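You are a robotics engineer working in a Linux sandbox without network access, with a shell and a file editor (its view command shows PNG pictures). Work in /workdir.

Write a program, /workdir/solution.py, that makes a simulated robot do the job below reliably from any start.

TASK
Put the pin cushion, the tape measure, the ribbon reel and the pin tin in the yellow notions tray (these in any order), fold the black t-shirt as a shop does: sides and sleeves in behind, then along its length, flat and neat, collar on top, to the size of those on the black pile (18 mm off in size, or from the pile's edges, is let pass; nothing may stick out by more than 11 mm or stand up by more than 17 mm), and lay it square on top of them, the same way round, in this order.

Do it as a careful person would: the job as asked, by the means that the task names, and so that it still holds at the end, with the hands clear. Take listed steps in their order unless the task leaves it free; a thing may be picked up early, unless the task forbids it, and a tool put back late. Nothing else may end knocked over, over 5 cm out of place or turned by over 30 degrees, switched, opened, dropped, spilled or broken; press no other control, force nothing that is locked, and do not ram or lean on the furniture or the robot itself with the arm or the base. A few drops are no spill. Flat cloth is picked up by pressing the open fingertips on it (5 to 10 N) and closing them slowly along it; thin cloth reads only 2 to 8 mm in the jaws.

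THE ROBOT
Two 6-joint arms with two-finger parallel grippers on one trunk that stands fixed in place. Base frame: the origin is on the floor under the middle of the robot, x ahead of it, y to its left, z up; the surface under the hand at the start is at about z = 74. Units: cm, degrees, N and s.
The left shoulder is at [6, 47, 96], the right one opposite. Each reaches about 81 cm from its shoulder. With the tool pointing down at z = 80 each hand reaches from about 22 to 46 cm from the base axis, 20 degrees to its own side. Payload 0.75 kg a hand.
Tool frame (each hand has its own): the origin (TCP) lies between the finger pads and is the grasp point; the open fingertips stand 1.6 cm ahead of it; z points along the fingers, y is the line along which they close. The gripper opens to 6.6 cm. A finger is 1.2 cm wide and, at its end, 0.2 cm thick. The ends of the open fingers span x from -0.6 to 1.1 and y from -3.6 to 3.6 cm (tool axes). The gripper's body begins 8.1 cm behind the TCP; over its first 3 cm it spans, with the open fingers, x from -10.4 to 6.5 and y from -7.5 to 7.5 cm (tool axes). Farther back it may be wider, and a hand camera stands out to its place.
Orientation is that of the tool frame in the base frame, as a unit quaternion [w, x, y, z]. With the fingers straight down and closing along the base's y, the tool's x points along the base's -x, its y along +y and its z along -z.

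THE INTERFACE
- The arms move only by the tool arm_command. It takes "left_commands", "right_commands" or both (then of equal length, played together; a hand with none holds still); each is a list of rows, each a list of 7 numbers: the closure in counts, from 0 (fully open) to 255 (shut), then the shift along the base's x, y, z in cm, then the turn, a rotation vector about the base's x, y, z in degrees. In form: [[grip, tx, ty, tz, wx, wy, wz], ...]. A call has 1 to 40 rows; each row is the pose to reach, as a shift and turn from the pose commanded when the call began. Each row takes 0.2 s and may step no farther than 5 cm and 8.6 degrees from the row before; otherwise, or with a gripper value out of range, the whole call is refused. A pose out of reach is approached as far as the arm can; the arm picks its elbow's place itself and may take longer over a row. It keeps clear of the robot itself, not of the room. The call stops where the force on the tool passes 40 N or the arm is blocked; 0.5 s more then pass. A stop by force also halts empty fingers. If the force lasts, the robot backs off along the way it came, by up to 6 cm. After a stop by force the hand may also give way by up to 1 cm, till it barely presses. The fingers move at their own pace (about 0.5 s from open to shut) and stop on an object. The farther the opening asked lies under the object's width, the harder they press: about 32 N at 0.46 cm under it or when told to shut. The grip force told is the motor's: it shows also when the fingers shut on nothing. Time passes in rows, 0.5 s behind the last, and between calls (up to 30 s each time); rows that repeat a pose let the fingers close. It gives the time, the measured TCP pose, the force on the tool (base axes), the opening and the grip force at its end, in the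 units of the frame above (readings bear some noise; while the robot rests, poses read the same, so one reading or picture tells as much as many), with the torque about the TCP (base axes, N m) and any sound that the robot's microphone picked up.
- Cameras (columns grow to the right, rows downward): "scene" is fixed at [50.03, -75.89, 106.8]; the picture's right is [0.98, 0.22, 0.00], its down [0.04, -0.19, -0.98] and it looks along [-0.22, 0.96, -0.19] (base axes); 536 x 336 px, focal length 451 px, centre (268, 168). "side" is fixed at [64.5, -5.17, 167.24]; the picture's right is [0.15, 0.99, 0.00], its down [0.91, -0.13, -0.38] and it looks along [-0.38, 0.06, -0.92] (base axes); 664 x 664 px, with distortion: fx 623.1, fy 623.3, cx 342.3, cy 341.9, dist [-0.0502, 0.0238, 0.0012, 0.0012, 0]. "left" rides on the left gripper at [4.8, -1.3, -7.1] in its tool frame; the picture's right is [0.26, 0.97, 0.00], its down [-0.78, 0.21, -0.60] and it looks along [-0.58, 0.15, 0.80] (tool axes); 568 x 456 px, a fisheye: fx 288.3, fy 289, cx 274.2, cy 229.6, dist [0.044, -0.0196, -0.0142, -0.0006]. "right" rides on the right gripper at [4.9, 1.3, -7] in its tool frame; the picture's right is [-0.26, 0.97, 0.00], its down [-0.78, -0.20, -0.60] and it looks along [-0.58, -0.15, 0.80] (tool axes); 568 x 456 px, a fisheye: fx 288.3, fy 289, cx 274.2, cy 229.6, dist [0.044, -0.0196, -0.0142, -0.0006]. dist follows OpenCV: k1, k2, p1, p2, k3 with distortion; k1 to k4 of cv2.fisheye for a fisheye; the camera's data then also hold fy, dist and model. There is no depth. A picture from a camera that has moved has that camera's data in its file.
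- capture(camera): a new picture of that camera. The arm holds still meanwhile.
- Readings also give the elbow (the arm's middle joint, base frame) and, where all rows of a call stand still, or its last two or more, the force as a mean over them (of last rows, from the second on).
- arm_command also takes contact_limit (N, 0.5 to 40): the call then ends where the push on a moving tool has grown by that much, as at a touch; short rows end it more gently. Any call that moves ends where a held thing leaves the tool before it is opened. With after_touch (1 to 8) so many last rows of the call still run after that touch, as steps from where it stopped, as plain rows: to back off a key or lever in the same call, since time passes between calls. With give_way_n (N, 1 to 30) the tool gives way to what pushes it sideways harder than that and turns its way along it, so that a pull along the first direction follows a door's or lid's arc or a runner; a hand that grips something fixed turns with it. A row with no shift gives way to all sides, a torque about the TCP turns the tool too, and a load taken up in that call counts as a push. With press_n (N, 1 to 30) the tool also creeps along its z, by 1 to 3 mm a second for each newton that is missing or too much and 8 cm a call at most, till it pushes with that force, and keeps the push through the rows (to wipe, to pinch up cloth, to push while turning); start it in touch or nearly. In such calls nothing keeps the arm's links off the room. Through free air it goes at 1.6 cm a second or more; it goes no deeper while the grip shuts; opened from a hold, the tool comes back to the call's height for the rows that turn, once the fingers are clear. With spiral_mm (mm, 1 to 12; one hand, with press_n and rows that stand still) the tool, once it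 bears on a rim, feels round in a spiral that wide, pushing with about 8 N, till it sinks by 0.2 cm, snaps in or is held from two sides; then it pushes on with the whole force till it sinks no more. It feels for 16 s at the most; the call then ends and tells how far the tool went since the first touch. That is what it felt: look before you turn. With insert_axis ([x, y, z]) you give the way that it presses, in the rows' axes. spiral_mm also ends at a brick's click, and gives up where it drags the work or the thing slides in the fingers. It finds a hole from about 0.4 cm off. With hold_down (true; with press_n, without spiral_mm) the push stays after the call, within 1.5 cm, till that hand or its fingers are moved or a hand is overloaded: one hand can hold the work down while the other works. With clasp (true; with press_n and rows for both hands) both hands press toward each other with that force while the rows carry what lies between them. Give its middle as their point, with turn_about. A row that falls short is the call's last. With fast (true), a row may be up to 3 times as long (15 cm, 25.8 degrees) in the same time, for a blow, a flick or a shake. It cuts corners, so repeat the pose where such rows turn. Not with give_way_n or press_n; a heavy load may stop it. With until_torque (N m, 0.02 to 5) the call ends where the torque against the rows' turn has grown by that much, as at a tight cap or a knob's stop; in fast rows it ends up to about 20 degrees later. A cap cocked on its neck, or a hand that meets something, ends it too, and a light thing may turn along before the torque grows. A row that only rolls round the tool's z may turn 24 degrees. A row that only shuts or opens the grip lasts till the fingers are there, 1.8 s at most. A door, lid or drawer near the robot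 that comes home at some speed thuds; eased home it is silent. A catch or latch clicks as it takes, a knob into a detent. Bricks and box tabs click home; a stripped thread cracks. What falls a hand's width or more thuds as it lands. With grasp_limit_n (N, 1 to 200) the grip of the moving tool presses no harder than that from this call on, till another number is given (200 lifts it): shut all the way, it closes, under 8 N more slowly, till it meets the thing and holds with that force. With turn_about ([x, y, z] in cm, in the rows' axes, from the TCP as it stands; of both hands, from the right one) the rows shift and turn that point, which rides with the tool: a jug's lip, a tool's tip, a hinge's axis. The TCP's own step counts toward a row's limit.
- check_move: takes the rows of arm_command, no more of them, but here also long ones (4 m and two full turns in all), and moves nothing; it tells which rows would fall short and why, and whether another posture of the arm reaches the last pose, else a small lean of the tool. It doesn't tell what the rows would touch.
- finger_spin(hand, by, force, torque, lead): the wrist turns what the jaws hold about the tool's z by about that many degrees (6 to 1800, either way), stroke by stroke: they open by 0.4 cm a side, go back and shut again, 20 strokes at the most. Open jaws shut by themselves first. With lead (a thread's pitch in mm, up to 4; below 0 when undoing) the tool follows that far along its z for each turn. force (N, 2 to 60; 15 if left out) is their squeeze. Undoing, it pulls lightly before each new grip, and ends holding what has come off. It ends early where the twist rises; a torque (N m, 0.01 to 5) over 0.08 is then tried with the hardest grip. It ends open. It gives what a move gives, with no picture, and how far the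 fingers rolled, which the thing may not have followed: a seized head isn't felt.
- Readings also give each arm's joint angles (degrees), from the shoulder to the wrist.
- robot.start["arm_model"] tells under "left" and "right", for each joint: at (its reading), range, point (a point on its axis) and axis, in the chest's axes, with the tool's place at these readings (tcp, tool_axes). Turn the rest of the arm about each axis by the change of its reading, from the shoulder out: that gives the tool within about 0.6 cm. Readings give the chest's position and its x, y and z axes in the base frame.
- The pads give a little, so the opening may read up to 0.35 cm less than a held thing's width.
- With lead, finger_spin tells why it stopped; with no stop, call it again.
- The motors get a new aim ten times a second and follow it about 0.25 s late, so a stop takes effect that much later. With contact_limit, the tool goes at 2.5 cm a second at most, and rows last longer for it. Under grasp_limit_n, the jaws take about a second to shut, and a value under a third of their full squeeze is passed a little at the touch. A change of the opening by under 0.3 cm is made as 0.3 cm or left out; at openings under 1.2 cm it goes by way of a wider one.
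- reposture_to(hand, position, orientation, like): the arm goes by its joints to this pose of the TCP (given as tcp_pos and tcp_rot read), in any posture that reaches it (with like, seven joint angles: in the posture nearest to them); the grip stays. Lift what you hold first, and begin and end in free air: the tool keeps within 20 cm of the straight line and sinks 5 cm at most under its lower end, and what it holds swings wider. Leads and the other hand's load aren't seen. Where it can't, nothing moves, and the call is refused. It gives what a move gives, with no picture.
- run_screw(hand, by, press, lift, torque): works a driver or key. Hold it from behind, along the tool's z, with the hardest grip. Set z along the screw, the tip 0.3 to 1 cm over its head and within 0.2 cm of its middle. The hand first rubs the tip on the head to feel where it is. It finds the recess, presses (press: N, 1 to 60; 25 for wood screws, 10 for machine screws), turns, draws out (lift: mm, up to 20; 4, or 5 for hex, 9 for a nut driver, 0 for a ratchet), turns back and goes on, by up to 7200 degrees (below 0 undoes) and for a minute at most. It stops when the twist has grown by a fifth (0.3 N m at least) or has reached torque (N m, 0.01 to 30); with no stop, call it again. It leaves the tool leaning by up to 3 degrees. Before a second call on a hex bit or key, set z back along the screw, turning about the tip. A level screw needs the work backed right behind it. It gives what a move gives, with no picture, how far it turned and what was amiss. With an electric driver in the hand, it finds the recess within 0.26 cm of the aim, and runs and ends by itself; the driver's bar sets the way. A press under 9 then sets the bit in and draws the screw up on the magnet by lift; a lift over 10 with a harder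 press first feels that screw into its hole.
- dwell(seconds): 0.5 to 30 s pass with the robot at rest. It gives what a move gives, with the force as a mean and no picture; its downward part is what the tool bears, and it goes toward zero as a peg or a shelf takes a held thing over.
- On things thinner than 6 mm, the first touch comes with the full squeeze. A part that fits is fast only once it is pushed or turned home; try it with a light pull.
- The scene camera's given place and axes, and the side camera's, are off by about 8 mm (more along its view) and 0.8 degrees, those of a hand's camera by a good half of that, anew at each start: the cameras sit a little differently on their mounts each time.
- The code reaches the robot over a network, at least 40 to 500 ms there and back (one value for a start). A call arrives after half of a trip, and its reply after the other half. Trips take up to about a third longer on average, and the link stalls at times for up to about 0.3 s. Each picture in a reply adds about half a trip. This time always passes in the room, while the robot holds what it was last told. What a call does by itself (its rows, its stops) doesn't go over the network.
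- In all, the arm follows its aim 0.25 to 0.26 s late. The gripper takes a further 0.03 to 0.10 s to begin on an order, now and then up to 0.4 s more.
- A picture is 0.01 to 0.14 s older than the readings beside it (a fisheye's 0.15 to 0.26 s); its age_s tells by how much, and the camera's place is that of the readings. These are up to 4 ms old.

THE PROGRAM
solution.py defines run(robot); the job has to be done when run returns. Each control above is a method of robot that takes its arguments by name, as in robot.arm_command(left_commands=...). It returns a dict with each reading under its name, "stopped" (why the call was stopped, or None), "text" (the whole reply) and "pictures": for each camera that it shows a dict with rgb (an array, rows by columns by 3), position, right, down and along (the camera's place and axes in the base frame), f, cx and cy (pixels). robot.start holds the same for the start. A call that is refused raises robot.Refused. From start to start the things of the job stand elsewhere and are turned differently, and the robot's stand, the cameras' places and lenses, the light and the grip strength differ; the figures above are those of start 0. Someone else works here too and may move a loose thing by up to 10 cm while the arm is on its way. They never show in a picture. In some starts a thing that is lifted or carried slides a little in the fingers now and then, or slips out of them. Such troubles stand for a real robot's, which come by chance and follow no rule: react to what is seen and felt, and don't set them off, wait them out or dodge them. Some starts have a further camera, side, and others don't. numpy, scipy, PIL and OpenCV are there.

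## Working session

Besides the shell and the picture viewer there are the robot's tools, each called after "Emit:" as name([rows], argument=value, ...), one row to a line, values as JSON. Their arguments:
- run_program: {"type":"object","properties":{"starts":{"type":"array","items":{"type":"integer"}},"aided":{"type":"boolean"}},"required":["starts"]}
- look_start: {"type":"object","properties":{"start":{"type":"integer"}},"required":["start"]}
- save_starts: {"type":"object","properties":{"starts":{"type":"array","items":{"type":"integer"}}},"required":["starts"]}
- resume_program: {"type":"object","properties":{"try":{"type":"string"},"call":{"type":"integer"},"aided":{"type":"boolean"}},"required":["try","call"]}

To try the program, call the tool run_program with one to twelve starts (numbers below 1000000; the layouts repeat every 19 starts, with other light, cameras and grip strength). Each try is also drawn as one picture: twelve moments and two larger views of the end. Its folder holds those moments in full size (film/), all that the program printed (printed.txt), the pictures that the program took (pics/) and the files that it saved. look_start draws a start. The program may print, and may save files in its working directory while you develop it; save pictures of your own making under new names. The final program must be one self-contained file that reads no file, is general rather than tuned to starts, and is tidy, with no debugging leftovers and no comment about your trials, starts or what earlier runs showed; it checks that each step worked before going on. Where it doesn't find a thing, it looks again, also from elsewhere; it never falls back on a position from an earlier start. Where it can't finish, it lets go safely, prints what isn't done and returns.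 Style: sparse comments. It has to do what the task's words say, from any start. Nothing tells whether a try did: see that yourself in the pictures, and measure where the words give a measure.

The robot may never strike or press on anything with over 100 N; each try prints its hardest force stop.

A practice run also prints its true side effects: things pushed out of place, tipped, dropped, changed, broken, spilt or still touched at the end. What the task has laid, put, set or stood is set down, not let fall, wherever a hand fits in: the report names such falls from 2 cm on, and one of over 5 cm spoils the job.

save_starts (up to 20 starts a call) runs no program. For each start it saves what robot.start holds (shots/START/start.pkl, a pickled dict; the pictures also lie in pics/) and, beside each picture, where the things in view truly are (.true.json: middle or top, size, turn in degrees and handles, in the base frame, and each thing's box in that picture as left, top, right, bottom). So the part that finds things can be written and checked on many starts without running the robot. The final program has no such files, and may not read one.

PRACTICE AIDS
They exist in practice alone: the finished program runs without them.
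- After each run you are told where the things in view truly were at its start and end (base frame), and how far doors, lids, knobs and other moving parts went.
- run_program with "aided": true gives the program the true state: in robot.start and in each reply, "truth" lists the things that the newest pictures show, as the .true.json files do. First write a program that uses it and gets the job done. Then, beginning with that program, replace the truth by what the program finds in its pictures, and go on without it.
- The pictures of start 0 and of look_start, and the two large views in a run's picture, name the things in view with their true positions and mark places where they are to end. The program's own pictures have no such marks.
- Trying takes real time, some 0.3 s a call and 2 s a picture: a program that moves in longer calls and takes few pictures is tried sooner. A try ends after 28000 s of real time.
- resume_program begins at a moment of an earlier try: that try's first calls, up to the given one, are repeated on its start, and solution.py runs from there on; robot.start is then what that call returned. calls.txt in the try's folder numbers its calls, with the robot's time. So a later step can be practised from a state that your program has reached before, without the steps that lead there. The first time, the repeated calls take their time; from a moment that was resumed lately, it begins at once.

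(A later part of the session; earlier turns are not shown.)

View /workdir/tmp/m.png

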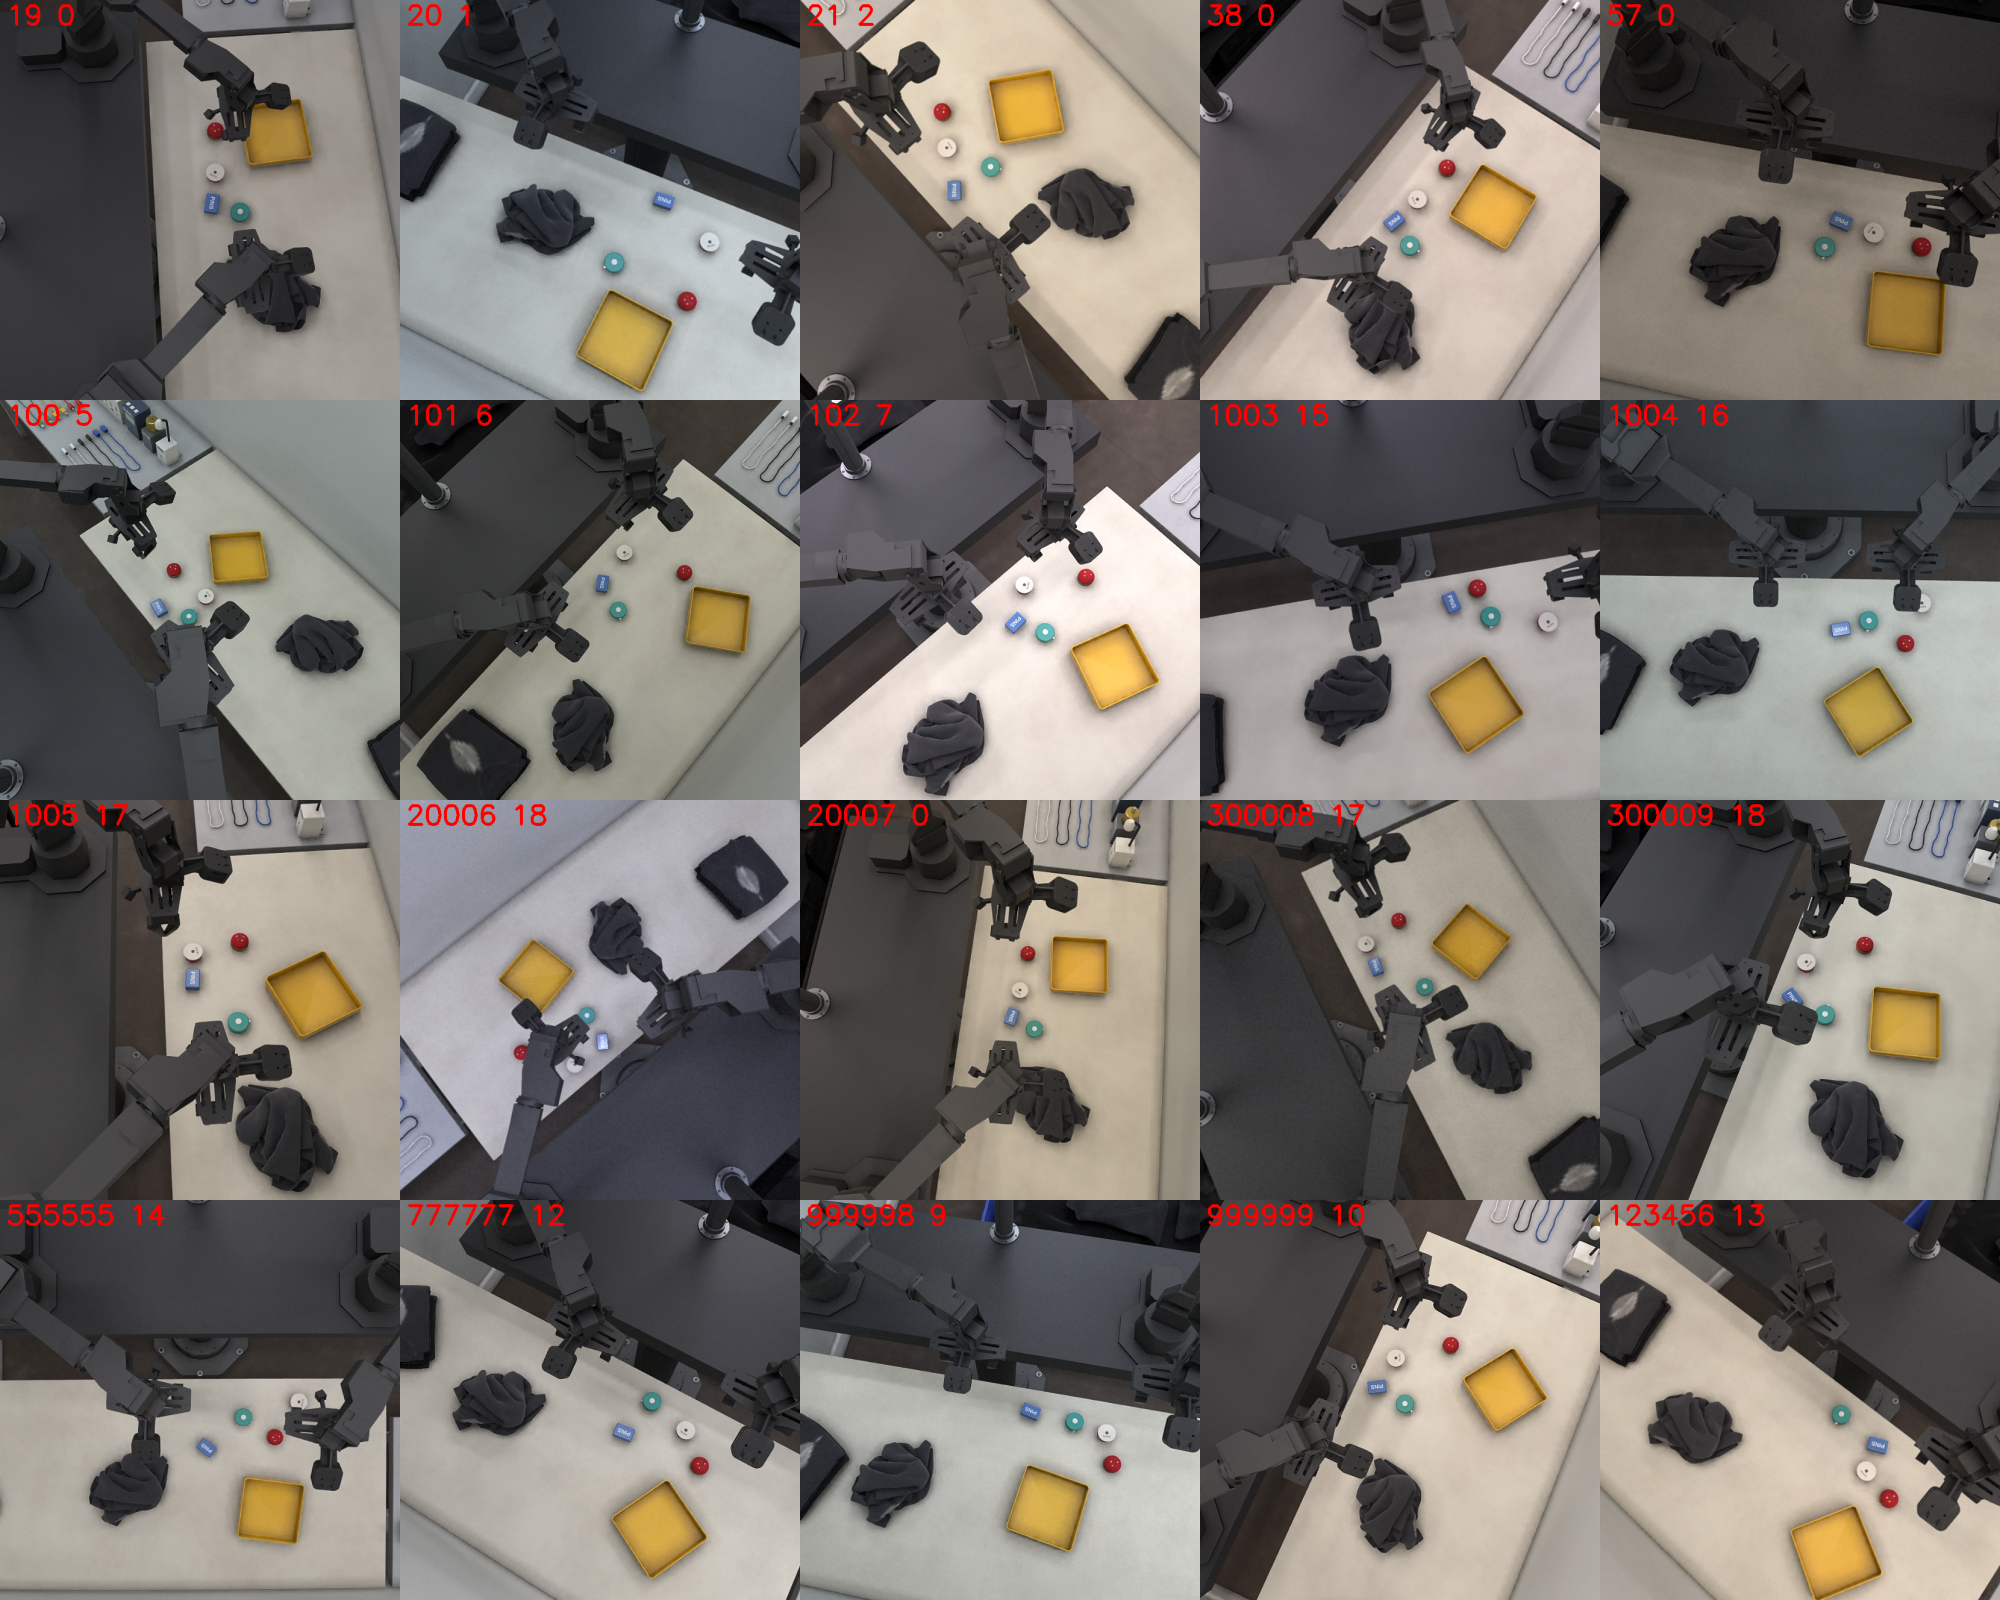

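View /workdir/runs/003_start9/pics/000_side.png

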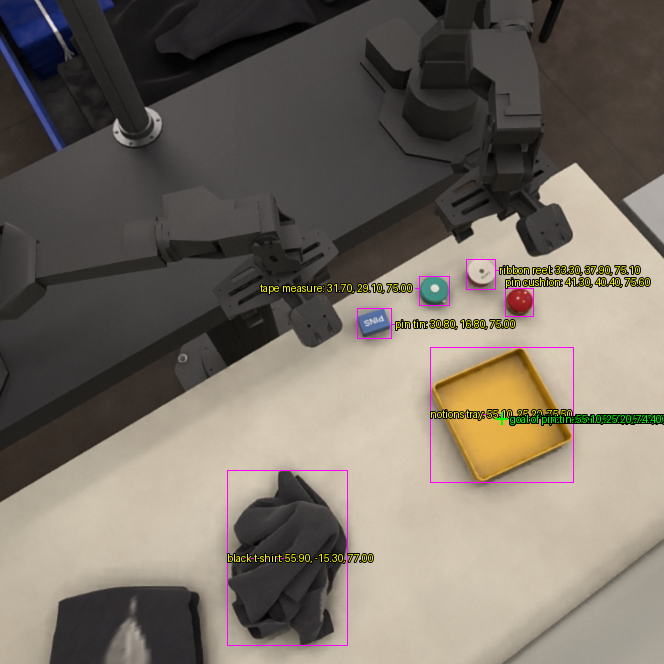

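```bash
mkdir -p /workdir/dev; cd /workdir; cat > dev/cam.py <<'EOF'
import numpy as np, cv2, json, pickle, glob
def project(c, P):
    P=np.asarray(P,float)-np.asarray(c['position'])
    x=P@np.asarray(c['right']); y=P@np.asarray(c['down']); z=P@np.asarray(c['along'])
    fx=c['f']; fy=c.get('fy',fx); m=c.get('model')
    if m=='fisheye':
        r=np.hypot(x,y)+1e-9; t=np.arctan2(r,z); k=c['dist']; t2=t*t
        d=t*(1+t2*(k[0]+t2*(k[1]+t2*(k[2]+t2*k[3]))))
        d=np.where(t>1.25,9,d)
        u,v=d*x/r,d*y/r
    else:
        z=np.maximum(z,1e-3); u,v=x/z,y/z
        if m:
            k=c['dist']; r2=np.minimum(u*u+v*v,2); s=1+r2*(k[0]+r2*(k[1]+r2*k[4]))
            u,v=u*s+2*k[2]*u*v+k[3]*(r2+2*u*u), v*s+k[2]*(r2+2*v*v)+2*k[3]*u*v
    return np.stack([fx*u+c['cx'],fy*v+c['cy']],-1)
def ortho(c,z=74,x0=15,x1=95,y0=-100,y1=60,res=0.2,grid=True):
    xs=np.arange(x1,x0,-res); ys=np.arange(y1,y0,-res)
    X,Y=np.meshgrid(xs,ys,indexing='ij')
    uv=project(c,np.stack([X,Y,X*0+z],-1)).astype(np.float32)
    im=cv2.remap(np.ascontiguousarray(c['rgb'][:,:,::-1]),uv[...,0]-.5,uv[...,1]-.5,cv2.INTER_CUBIC)
    if grid:
        for x in range(int(np.ceil(x0/10))*10,int(x1)+1,10):
            for y in range(int(np.ceil(y0/10))*10,int(y1)+1,10):
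                cv2.drawMarker(im,(int((y1-y)/res),int((x1-x)/res)),(0,0,255),cv2.MARKER_CROSS,5)
            cv2.putText(im,str(x),(0,int((x1-x)/res)),0,.4,(0,0,255))
        for y in range(int(np.ceil(y0/10))*10,int(y1)+1,10): cv2.putText(im,str(y),(int((y1-y)/res)-8,10),0,.4,(0,0,255))
    return im
def load(p):
    c=json.load(open(p[:-4]+'.json')); c['rgb']=cv2.imread(p)[:,:,::-1]; return c
def start(s): return pickle.load(open(f'/workdir/shots/{s}/start.pkl','rb'))
def tile(ims,n):
    h=max(i.shape[0] for i in ims); w=max(i.shape[1] for i in ims)
    ims=[np.pad(i,((0,h-i.shape[0]),(0,w-i.shape[1]),(0,0))) for i in ims]
    while len(ims)%n: ims.append(ims[0]*0)
    return np.vstack([np.hstack(ims[i:i+n]) for i in range(0,len(ims),n)])
EOF
cd dev; python3 -c "
from cam import *
ims=[]
for s in [20006,101,9,20,123456,100]:
    ims.append(ortho(start(s)['pictures']['side']))
cv2.imwrite('../tmp/m.png',tile(ims,2))
ims=[]
for s in range(19):
    im=ortho(start(s)['pictures']['right'],res=.33); cv2.putText(im,str(s),(30,40),0,1,(0,0,255),2); ims.append(im)
cv2.imwrite('../tmp/m2.png',tile(ims,4))
"
```

```text
(no output)
```

View /workdir/tmp/m.png

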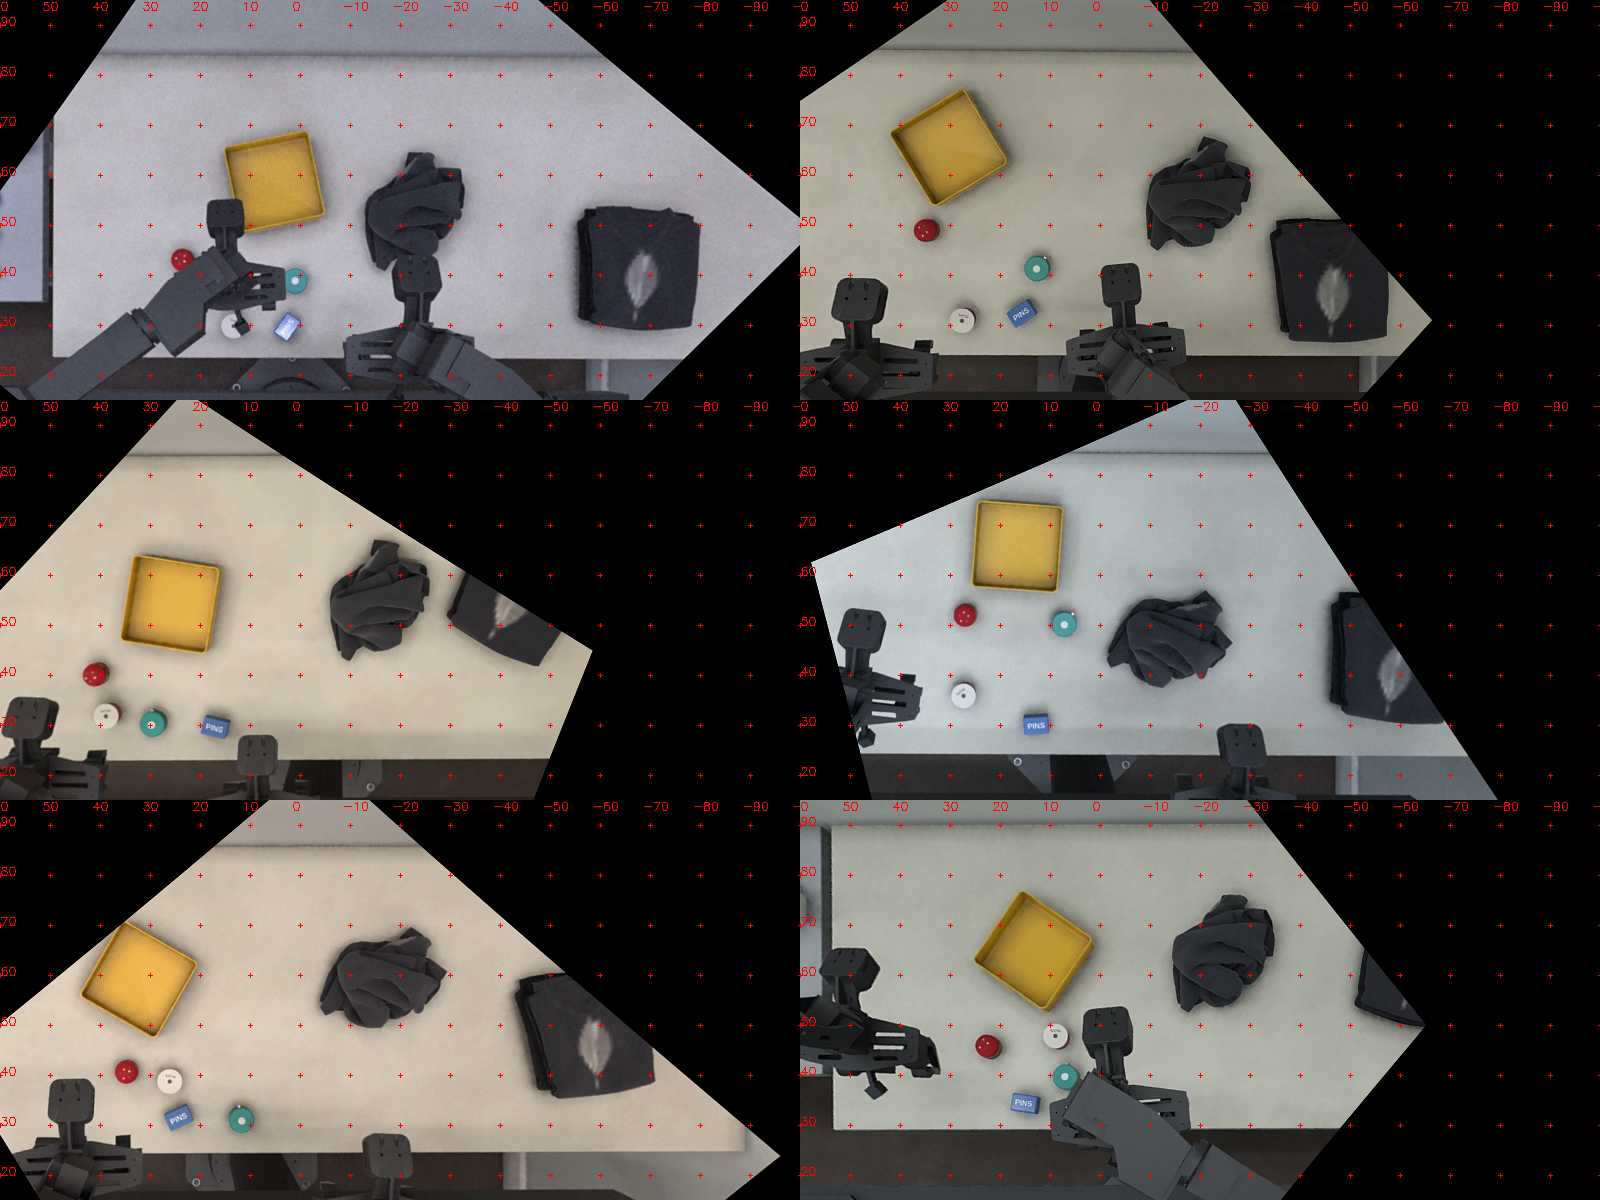

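View /workdir/tmp/m2.png

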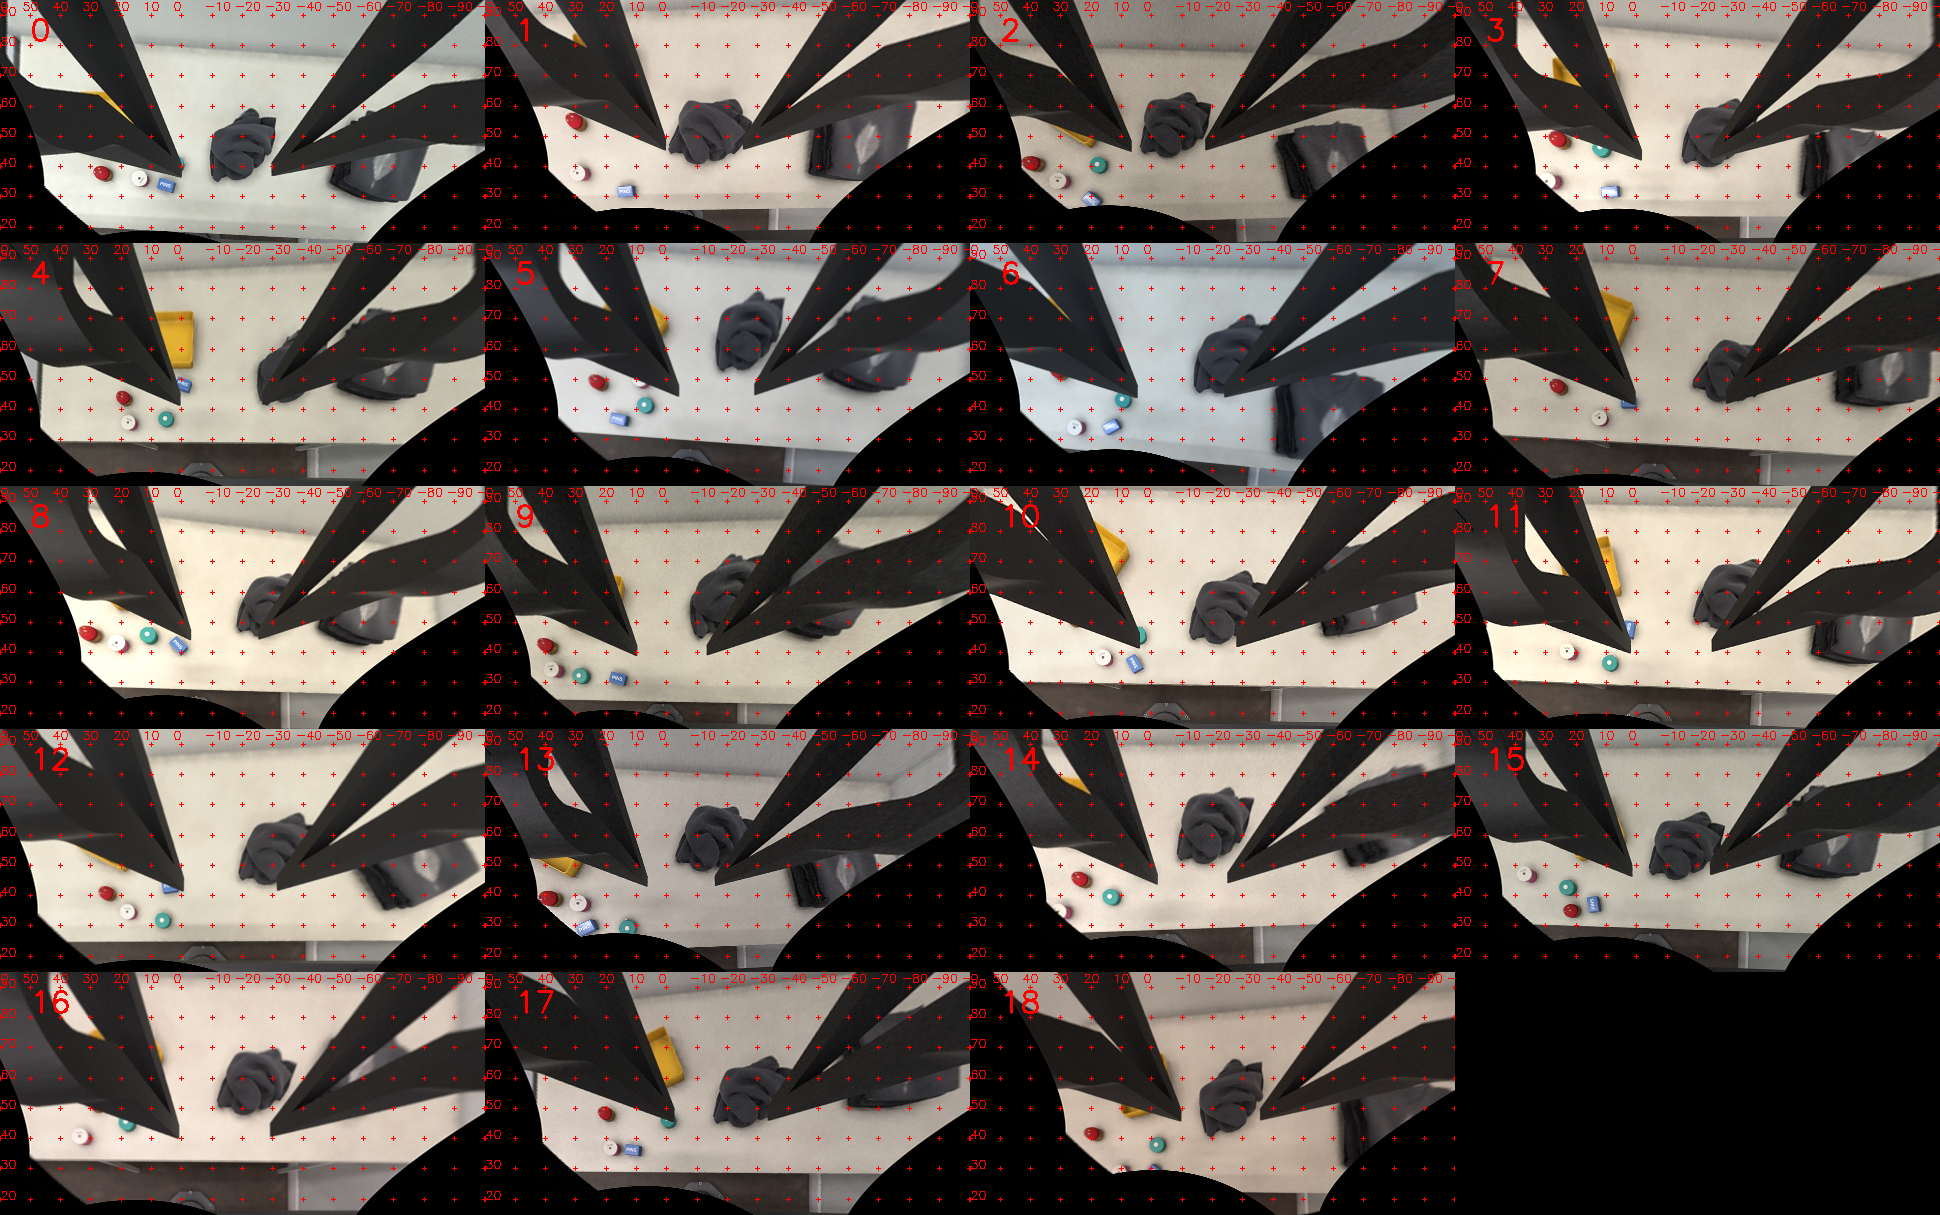

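```bash
cd /workdir; cat > dev/base0.py <<'EOF'
import time
import numpy as np
import cv2
from scipy.spatial.transform import Rotation as Rot

DOWN = Rot.from_matrix(np.diag([-1.0, 1.0, -1.0]))
SHOULDER = {"left": np.array([6.0, 47.0, 96.0]), "right": np.array([6.0, -47.0, 96.0])}

def tool(yaw=0.0, tilt=0.0, toward=0.0):
    a = np.radians(toward)
    lean = Rot.from_rotvec(np.radians(tilt) * np.array([np.sin(a), -np.cos(a), 0.0]))
    return lean * Rot.from_euler("z", yaw, degrees=True) * DOWN

def quat(q):
    return Rot.from_quat([q[1], q[2], q[3], q[0]])

class Bot:
    def __init__(s, robot):
        s.robot = robot
        s.r = robot.start
        s.p = {h: s.pos(h) for h in SHOULDER}
        s.R = {h: s.rot(h) for h in SHOULDER}
        s.g = {h: 0 if s.r[h + "_gripper_width"] > 5 else 255 for h in SHOULDER}
        s.t0 = time.time()
    def pos(s, h): return np.array(s.r[h + "_tcp_pos"], float)
    def rot(s, h): return quat(s.r[h + "_tcp_rot"])
    def go(s, step=4.0, turn=7.5, n=None, hold=0, verbose=True, **kw):
        goals = {h: kw.pop(h) for h in list(kw) if h in SHOULDER}
        G = {}
        m = 1
        for h, (p, R, g) in goals.items():
            p = s.p[h] if p is None else np.array(p, float)
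            R = s.R[h] if R is None else R
            g = s.g[h] if g is None else g
            w = (R * s.R[h].inv()).as_rotvec(degrees=True)
            G[h] = (p - s.p[h], w, g)
            m = max(m, int(np.ceil(np.linalg.norm(p - s.p[h]) / step)), int(np.ceil(np.linalg.norm(w) / turn)))
        m = max(m, n or 1)
        rows = {}
        for h, (d, w, g) in G.items():
            rows[h + "_commands"] = [[float(s.g[h] + (g - s.g[h]) * min(i, m) / m), *map(float, d * min(i, m) / m), *map(float, w * min(i, m) / m)] for i in range(1, m + 1 + hold)]
        t = time.time()
        s.r = s.robot.arm_command(**rows, **kw)
        for h, (d, w, g) in G.items():
            s.g[h] = g
            if s.r["stopped"] or "press_n" in kw:
                s.p[h], s.R[h] = s.pos(h), s.rot(h)
            else:
                s.p[h] = s.p[h] + d
                s.R[h] = Rot.from_rotvec(w, degrees=True) * s.R[h]
            if verbose:
                print("t=%.1f real=%.1f" % (s.r["time_s"], time.time() - t), h, "cmd", s.p[h].round(2), "err", (s.pos(h) - s.p[h]).round(2), "rot", (s.rot(h) * s.R[h].inv()).as_rotvec(degrees=True).round(1), "F", s.r[h + "_force"], "w", s.r[h + "_gripper_width"], s.r["stopped"])
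        return s.r
    def cap(s, c):
        t = time.time()
        r = s.robot.capture(camera=c)
        print("capture", c, "real=%.1f" % (time.time() - t), r.get("time_s"), [{k: v for k, v in x.items() if k != 'box'} for x in r.get("truth", []) if 'shirt' in x['name'] or 'pile' in x['name']])
        return r["pictures"][c]
EOF
cat dev/base0.py > solution.py; cat >> solution.py <<'EOF'

def run(robot):
    b = Bot(robot)
    print(robot.start.keys(), [x for x in dir(robot) if x[0] != '_'])
    T = {t["name"]: t for t in robot.start["truth"]}
    c = np.array(T["black t-shirt"]["centre"])
    r = b.go(right=([45, -58, 100], tool(0, -25, 0), 0), left=([30, 35, 105], None, 0))
    print(r["text"], r.keys(), r["pictures"].keys())
    b.cap("right"); b.cap("side"); b.cap("scene")
    b.go(right=([43, -58, 88], tool(0, -15, 0), 0))
    b.cap("right")
    b.go(right=([c[0] - 3, c[1], 95], tool(0, -15, 0), 0))
    b.cap("right")
    b.go(right=([c[0], c[1], 90], tool(0), 0))
    b.cap("right")
    r = b.go(right=([c[0], c[1], 77.5], tool(0), 0), step=2)
    b.cap("right")
    r = b.go(right=(None, None, 255), n=5)
    print(r["text"])
    b.cap("right")
    r = b.go(right=([c[0] - 5, c[1], 100], tool(0), 255))
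    b.cap("side"); b.cap("scene")
    r = b.go(right=([c[0] - 5, c[1], 130], tool(0, 60, 45), 255))
    b.go(left=([35, 25, 105], tool(-70, 45, -70), 0))
    b.cap("side"); b.cap("scene"); b.cap("left"); b.cap("right")
    print(b.r["text"])
EOF
```

```text
(no output)
```

Emit:
run_program(starts=[0], aided=true)

```text
start 0: the program ran to its end; ended at 32 s after 23 calls; force stops 0; side effects: fold tee is still touched; picture: runs/004_start0/film.png
truly, at the start (base frame, cm): pin cushion middle [36.3, 24.5, 75.6], turned -104.0 degrees; yellow notions tray top [52.1, 22.6, 74.4], turned 93.0 degrees; tape measure middle [40.9, 1.6, 75.0], turned 3.0 degrees; ribbon reel middle [35.2, 12.5, 75.1], turned 147.0 degrees; pin tin middle [33.7, 4.4, 75.0], turned -103.0 degrees; black t-shirt middle [47.1, -18.7, 77.0], its own corners (two of the hem, then the upper outer ends) [[39.0, -18.8, 74.2], [46.7, -21.8, 74.4], [48.2, -27.3, 74.1], [39.4, -11.6, 74.1]], the middle of its top edge [57.3, -18.5, 74.9], 18% lying open; notions tray middle [52.1, 22.6, 75.5], turned -87.0 degrees
truly, at the end (base frame, cm): pin cushion middle [36.3, 24.5, 75.6], turned -104.0 degrees; yellow notions tray top [52.1, 22.6, 74.4], turned 93.0 degrees; tape measure middle [40.9, 1.6, 75.0], turned 3.0 degrees; ribbon reel middle [35.2, 12.5, 75.1], turned 147.0 degrees; pin tin middle [33.7, 4.4, 75.0], turned -103.0 degrees; black t-shirt middle [45.7, -16.5, 113.0], its own corners (two of the hem, then the upper outer ends) [[43.9, -21.0, 111.3], [47.3, -16.5, 119.8], [45.4, -22.4, 106.3], [38.5, -15.1, 91.2]], the middle of its top edge [55.8, -19.9, 97.5], 11% lying open; notions tray middle [52.1, 22.6, 75.5], turned -87.0 degrees
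27.9, 76.3], [39.4, -11.4, 74.1]], 'lies_open': 0.17, 'neck': [57.5, -18.7, 75.1]}]
t=26.5 real=24.1 right cmd [ 42.1 -18.7 130. ] err [ 0.56  0.35 -1.33] rot [-1.2  1.8  0.5] F [-0.2, 0.6, -1.6] w 1.15 None
t=29.6 real=25.7 left cmd [ 35.  25. 105.] err [-0.03 -0.03  0.39] rot [-0.3  0.2 -0.8] F [0.2, 0.4, 0.5] w 6.61 None
capture side real=5.8 None [{'name': 'black t-shirt', 'centre': [45.8, -16.5, 112.9], 'corners': [[35.6, -17.7, 101.0], [44.9, -23.9, 107.9], [56.1, -19.0, 97.2], [47.0, -8.2, 94.9]], 'top_z': 130.4, 'own_corners': [[44.0, -21.0, 111.3], [47.3, -16.5, 119.7], [45.5, -22.4, 106.3], [38.6, -15.0, 91.1]], 'lies_open': 0.11, 'neck': [55.9, -19.9, 97.4]}]
capture scene real=6.3 None [{'name': 'black t-shirt', 'centre': [45.8, -16.5, 112.9], 'corners': [[35.6, -17.8, 101.0], [44.9, -23.9, 107.9], [56.1, -19.0, 97.2], [47.0, -8.2, 94.9]], 'top_z': 130.4, 'own_corners': [[44.0, -21.0, 111.3], [47.3, -16.5, 119.8], [45.4, -22.4, 106.3], [38.6, -15.0, 91.2]], 'lies_open': 0.11, 'neck': [55.8, -19.9, 97.4]}]
capture left real=6.7 None [{'name': 'black t-shirt', 'centre': [45.7, -16.5, 112.9], 'corners': [[35.5, -17.9, 101.0], [44.9, -23.8, 107.9], [56.0, -19.0, 97.1], [46.8, -8.1, 94.9]], 'top_z': 130.4, 'own_corners': [[43.9, -21.0, 111.3], [47.3, -16.5, 119.8], [45.4, -22.4, 106.3], [38.5, -15.2, 91.2]], 'lies_open': 0.11, 'neck': [55.7, -19.8, 97.4]}]
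capture right real=7.8 None [{'name': 'black t-shirt', 'centre': [45.7, -16.5, 112.9], 'corners': [[35.6, -17.8, 101.0], [44.9, -23.9, 107.9], [56.0, -19.0, 97.2], [46.8, -8.1, 94.9]], 'top_z': 130.4, 'own_corners': [[43.9, -21.0, 111.3], [47.3, -16.5, 119.8], [45.4, -22.4, 106.3], [38.5, -15.1, 91.2]], 'lies_open': 0.11, 'neck': [55.8, -19.9, 97.5]}]
time_s: 29.6
left_tcp_pos: [34.97, 24.97, 105.39]
left_tcp_rot: [0.312, 0.534, 0.753, -0.225]
left_force: [0.2, 0.4, 0.5]
left_ft_torque: [0.04, 0.06, -0.03]
left_gripper_width: 6.61
left_grip_force: 0.0
left_joint angles: [19.5, -17.4, 0.0, 120.7, 43.5, 53.9, -70.6]
left_elbow: [2.91, 48.09, 126.4]
right_tcp_pos: [42.71, -18.36, 128.98]
right_tcp_rot: [0.342, 0.0, 0.873, 0.348]
right_force: [1.1, 0.3, 0.4]
right_ft_torque: [-0.16, 0.04, -0.03]
right_gripper_width: 1.15
right_grip_force: 27.2
right_joint angles: [33.6, -6.2, 0.0, 70.5, 11.9, 58.3, 32.8]
right_elbow: [8.19, -45.49, 126.51]
left joints allow a turn about the tool's z of: [100.0, -240.0]
chest position: [-0.02, 0.01, 96.0]
chest axes: [[1.0, 0.0, 0.0], [0.0, 1.0, 0.0], [0.0, 0.0, 1.0]]
```

```bash
cd /workdir/runs/004_start0; cut -c1-330 printed.txt | head -70; cat calls.txt | cut -c1-200; ls . pics film
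```

```text
dict_keys(['stopped', 'text', 'time_s', 'left_tcp_pos', 'left_tcp_rot', 'left_force', 'left_ft_torque', 'left_gripper_width', 'left_grip_force', 'left_joint angles', 'left_elbow', 'right_tcp_pos', 'right_tcp_rot', 'right_force', 'right_ft_torque', 'right_gripper_width', 'right_grip_force', 'right_joint angles', 'right_elbow', 'c
t=3.4 real=4.1 right cmd [ 45. -58. 100.] err [-0.19  0.06  0.14] rot [ 1.   0.2 -0.8] F [-3.8, 0.7, -1.5] w 6.61 None
t=3.4 real=4.1 left cmd [ 30.  35. 105.] err [ 0.26 -0.2   0.2 ] rot [-0.3 -0.1  0. ] F [2.1, -1.6, -0.3] w 6.61 None
time_s: 3.4
left_tcp_pos: [30.26, 34.8, 105.2]
left_tcp_rot: [-0.004, 0.001, 1.0, 0.002]
left_force: [2.1, -1.6, -0.3]
left_ft_torque: [-0.04, -0.08, -0.03]
left_gripper_width: 6.61
left_grip_force: 0.1
left_joint angles: [26.6, -16.1, 0.0, 108.6, 0.1, 88.1, 26.5]
left_elbow: [3.7, 48.21, 126.51]
right_tcp_pos: [44.81, -57.94, 100.14]
right_tcp_rot: [-0.218, 0.005, 0.976, 0.01]
right_force: [-3.8, 0.7, -1.5]
right_ft_torque: [0.0, -0.05, 0.05]
right_gripper_width: 6.61
right_grip_force: 0.0
right_joint angles: [-13.5, 26.5, 0.0, 67.3, -4.9, 111.0, -13.8]
right_elbow: [24.19, -51.41, 120.19]
left joints allow a turn about the tool's z of: [200.0, -140.0]
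right joints allow a turn about the tool's z of: [190.0, -160.0]
chest position: [-0.02, 0.01, 96.0]
chest axes: [[1.0, 0.0, 0.0], [0.0, 1.0, 0.0], [0.0, 0.0, 1.0]] dict_keys(['stopped', 'text', 'time_s', 'left_tcp_pos', 'left_tcp_rot', 'left_force', 'left_ft_torque', 'left_gripper_width', 'left_grip_force', 'left_joint angles', 'left_elbow', 'right_tcp_pos', 'right_tcp_rot', 'right_force', 'right_ft_torque', 'right_gripper_wid
capture right real=2.2 None [{'name': 'black t-shirt', 'centre': [47.1, -18.7, 77.0], 'corners': [[35.6, -12.0, 75.5], [48.9, -29.2, 75.3], [58.9, -19.2, 74.6], [44.4, -9.0, 74.9]], 'top_z': 82.8, 'own_corners': [[39.0, -18.8, 74.2], [46.7, -21.8, 74.4], [48.2, -27.3, 74.1], [39.4, -11.6, 74.1]], 'lies_open': 0.18, 'neck': [57.3
capture side real=2.1 None [{'name': 'black t-shirt', 'centre': [47.1, -18.7, 77.0], 'corners': [[35.6, -12.0, 75.5], [48.9, -29.2, 75.3], [58.9, -19.2, 74.6], [44.4, -9.0, 74.9]], 'top_z': 82.8, 'own_corners': [[39.0, -18.8, 74.2], [46.7, -21.8, 74.4], [48.2, -27.3, 74.1], [39.4, -11.6, 74.1]], 'lies_open': 0.18, 'neck': [57.3,
capture scene real=1.3 None [{'name': 'black t-shirt', 'centre': [47.1, -18.7, 77.0], 'corners': [[35.6, -12.0, 75.5], [48.9, -29.2, 75.3], [58.9, -19.2, 74.6], [44.4, -9.0, 74.9]], 'top_z': 82.8, 'own_corners': [[39.0, -18.8, 74.2], [46.7, -21.8, 74.4], [48.2, -27.3, 74.1], [39.4, -11.6, 74.1]], 'lies_open': 0.18, 'neck': [57.3
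t=6.9 real=1.8 right cmd [ 43. -58.  88.] err [-0.26  0.16 -0.43] rot [ 1.2  1.4 -0.2] F [2.9, -0.1, -1.2] w 6.61 None
capture right real=1.9 None [{'name': 'black t-shirt', 'centre': [47.1, -18.7, 77.0], 'corners': [[35.6, -12.0, 75.5], [48.9, -29.2, 75.3], [58.9, -19.2, 74.6], [44.4, -9.0, 74.9]], 'top_z': 82.8, 'own_corners': [[39.0, -18.8, 74.2], [46.7, -21.8, 74.4], [48.2, -27.3, 74.1], [39.4, -11.6, 74.1]], 'lies_open': 0.18, 'neck': [57.3
t=10.4 real=3.2 right cmd [ 44.1 -18.7  95. ] err [-0.33 -0.19 -0.11] rot [ 0.2  0.3 -0.1] F [-4.2, -2.3, -1.7] w 6.61 None
capture right real=2.6 None [{'name': 'black t-shirt', 'centre': [47.1, -18.7, 77.0], 'corners': [[35.6, -12.0, 75.5], [48.9, -29.2, 75.3], [58.9, -19.2, 74.6], [44.4, -9.0, 74.9]], 'top_z': 82.8, 'own_corners': [[39.0, -18.8, 74.2], [46.7, -21.8, 74.4], [48.2, -27.3, 74.1], [39.4, -11.6, 74.1]], 'lies_open': 0.18, 'neck': [57.3
t=12.4 real=1.8 right cmd [ 47.1 -18.7  90. ] err [-0.18 -0.38 -0.96] rot [-0.2  1.3  0. ] F [2.6, 2.5, -0.9] w 6.61 None
capture right real=1.9 None [{'name': 'black t-shirt', 'centre': [47.1, -18.7, 77.0], 'corners': [[35.6, -12.0, 75.5], [48.9, -29.2, 75.3], [58.9, -19.2, 74.6], [44.4, -9.0, 74.9]], 'top_z': 82.8, 'own_corners': [[39.0, -18.8, 74.2], [46.7, -21.8, 74.4], [48.2, -27.3, 74.1], [39.4, -11.6, 74.1]], 'lies_open': 0.18, 'neck': [57.3
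t=15.2 real=11.6 right cmd [ 47.1 -18.7  77.5] err [-0.04 -0.13  0.75] rot [ 0.7 -0.3  0. ] F [0.2, 0.6, 3.5] w 6.58 None
capture right real=7.1 None [{'name': 'black t-shirt', 'centre': [47.2, -18.7, 76.0], 'corners': [[35.7, -11.9, 75.6], [49.0, -29.1, 75.2], [59.0, -19.3, 74.6], [44.5, -8.9, 74.9]], 'top_z': 80.2, 'own_corners': [[39.0, -18.8, 74.2], [46.8, -21.8, 74.2], [48.3, -27.3, 74.1], [39.5, -11.5, 74.1]], 'lies_open': 0.18, 'neck': [57.4
t=20.3 real=60.4 right cmd [ 47.1 -18.7  77.5] err [-0.32 -0.14  0.38] rot [0.6 0.1 0. ] F [-1.3, -0.4, 5.9] w 1.26 None
time_s: 20.3
left_tcp_pos: [30.12, 34.89, 105.14]
left_tcp_rot: [-0.006, 0.001, 1.0, 0.002]
left_force: [-0.2, -0.2, -0.1]
left_mean force: [1.31, -0.69, -0.11]
left_ft_torque: [-0.03, -0.08, -0.01]
left_gripper_width: 6.61
left_grip_force: 0.1
left_joint angles: [26.6, -16.4, 0.0, 108.9, 0.1, 88.2, 26.4]
left_elbow: [3.49, 48.19, 126.5]
right_tcp_pos: [46.78, -18.84, 77.88]
right_tcp_rot: [-0.001, 0.0, 1.0, 0.005]
right_force: [-1.3, -0.4, 5.9]
right_mean force: [-1.15, -0.71, 3.83]
right_ft_torque: [-0.02, -0.06, 0.01]
right_gripper_width: 1.26
right_grip_force: 29.9
right_joint angles: [34.4, 41.8, 0.0, 81.6, 0.7, 56.3, 33.9]
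right_elbow: [26.2, -33.19, 114.4]
right joints allow a turn about the tool's z of: [140.0, -210.0]
chest position: [-0.03, 0.01, 96.0]
chest axes: [[1.0, 0.0, 0.0001], [0.0, 1.0, 0.0], [-0.0001, 0.0, 1.0]]
capture right real=6.1 None [{'name': 'black t-shirt', 'centre': [47.2, -18.6, 76.0], 'corners': [[35.7, -11.8, 75.6], [48.9, -29.1, 75.1], [59.2, -19.4, 74.6], [44.5, -8.8, 74.9]], 'top_z': 80.2, 'own_corners': [[39.0, -18.7, 74.2], [46.7, -21.7, 74.2], [48.3, -27.2, 74.1], [39.5, -11.5, 74.1]], 'lies_open': 0.17, 'neck': [57.6
t=22.9 real=23.2 right cmd [ 42.1 -18.7 100. ] err [-0.05 -0.19 -1.21] rot [-0.5  1.5 -0.1] F [1.1, 0.1, -2.5] w 1.23 None
capture side real=4.2 None [{'name': 'black t-shirt', 'centre': [44.9, -18.4, 84.4], 'corners': [[35.2, -10.3, 75.5], [45.2, -29.3, 77.3], [59.0, -19.7, 74.4], [44.4, -8.8, 74.9]], 'top_z': 100.5, 'own_corners': [[36.5, -22.0, 82.4], [43.8, -21.1, 88.5], [45.1, -28.1, 76.3], [39.4, -11.4, 74.1]], 'lies_open': 0.17, 'neck': [57.5
capture scene real=4.4 None [{'name': 'black t-shirt', 'centre': [44.8, -18.3, 84.4], 'corners': [[35.2, -10.3, 75.6], [44.6, -29.1, 77.3], [58.6, -20.7, 75.1], [48.3, -9.1, 74.7]], 'top_z': 100.5, 'own_corners': [[36.5, -21.9, 82.4], [43.8, -21.1, 88.5], [44.7, -27.9, 76.3], [39.4, -11.4, 74.1]], 'lies_open': 0.17, 'neck': [57.
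t=26.5 real=24.1 right cmd [ 42.1 -18.7 130. ] err [ 0.56  0.35 -1.33] rot [-1.2  1.8  0.5] F [-0.2, 0.6, -1.6] w 1.15 None
t=29.6 real=25.7 left cmd [ 35.  25. 105.] err [-0.03 -0.03  0.39] rot [-0.3  0.2 -0.8] F [0.2, 0.4, 0.5] w 6.61 None
capture side real=5.8 None [{'name': 'black t-shirt', 'centre': [45.8, -16.5, 112.9], 'corners': [[35.6, -17.7, 101.0], [44.9, -23.9, 107.9], [56.1, -19.0, 97.2], [47.0, -8.2, 94.9]], 'top_z': 130.4, 'own_corners': [[44.0, -21.0, 111.3], [47.3, -16.5, 119.7], [45.5, -22.4, 106.3], [38.6, -15.0, 91.1]], 'lies_open': 0.11, 'neck':
capture scene real=6.3 None [{'name': 'black t-shirt', 'centre': [45.8, -16.5, 112.9], 'corners': [[35.6, -17.8, 101.0], [44.9, -23.9, 107.9], [56.1, -19.0, 97.2], [47.0, -8.2, 94.9]], 'top_z': 130.4, 'own_corners': [[44.0, -21.0, 111.3], [47.3, -16.5, 119.8], [45.4, -22.4, 106.3], [38.6, -15.0, 91.2]], 'lies_open': 0.11, 'neck'
capture left real=6.7 None [{'name': 'black t-shirt', 'centre': [45.7, -16.5, 112.9], 'corners': [[35.5, -17.9, 101.0], [44.9, -23.8, 107.9], [56.0, -19.0, 97.1], [46.8, -8.1, 94.9]], 'top_z': 130.4, 'own_corners': [[43.9, -21.0, 111.3], [47.3, -16.5, 119.8], [45.4, -22.4, 106.3], [38.5, -15.2, 91.2]], 'lies_open': 0.11, 'neck':
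capture right real=7.8 None [{'name': 'black t-shirt', 'centre': [45.7, -16.5, 112.9], 'corners': [[35.6, -17.8, 101.0], [44.9, -23.9, 107.9], [56.0, -19.0, 97.2], [46.8, -8.1, 94.9]], 'top_z': 130.4, 'own_corners': [[43.9, -21.0, 111.3], [47.3, -16.5, 119.8], [45.4, -22.4, 106.3], [38.5, -15.1, 91.2]], 'lies_open': 0.11, 'neck'
time_s: 29.6
left_tcp_pos: [34.97, 24.97, 105.39]
1 3.4 s arm_command
2 3.8 s capture
3 4.3 s capture
4 4.9 s capture
5 6.9 s arm_command
6 7.3 s capture
7 10.4 s arm_command
8 10.8 s capture
9 12.4 s arm_command
10 12.8 s capture
11 15.2 s arm_command
12 15.6 s capture
13 20.3 s arm_command
14 20.7 s capture
15 22.9 s arm_command
16 23.3 s capture
17 23.8 s capture
18 26.5 s arm_command
19 29.6 s arm_command
20 29.9 s capture
21 30.5 s capture
22 31.0 s capture
23 31.6 s capture
.:
calls.txt
film
film.png
pics
printed.txt
solution.py

film:
00_0s.png
01_5s.png
02_5s.png
03_10s.png
04_16s.png
05_21s.png
06_21s.png
07_24s.png
08_30s.png
09_30s.png
10_30s.png
11_32s.png

pics:
000_left.json
000_left.png
000_right.json
000_right.png
000_scene.json
000_scene.png
000_side.json
000_side.png
002_right.json
002_right.png
003_side.json
003_side.png
004_scene.json
004_scene.png
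006_right.json
006_right.png
009_right.json
009_right.png
011_right.json
011_right.png
013_right.json
013_right.png
016_right.json
016_right.png
019_side.json
019_side.png
020_scene.json
020_scene.png
024_side.json
024_side.png
025_scene.json
025_scene.png
026_left.json
026_left.png
027_right.json
027_right.png
```

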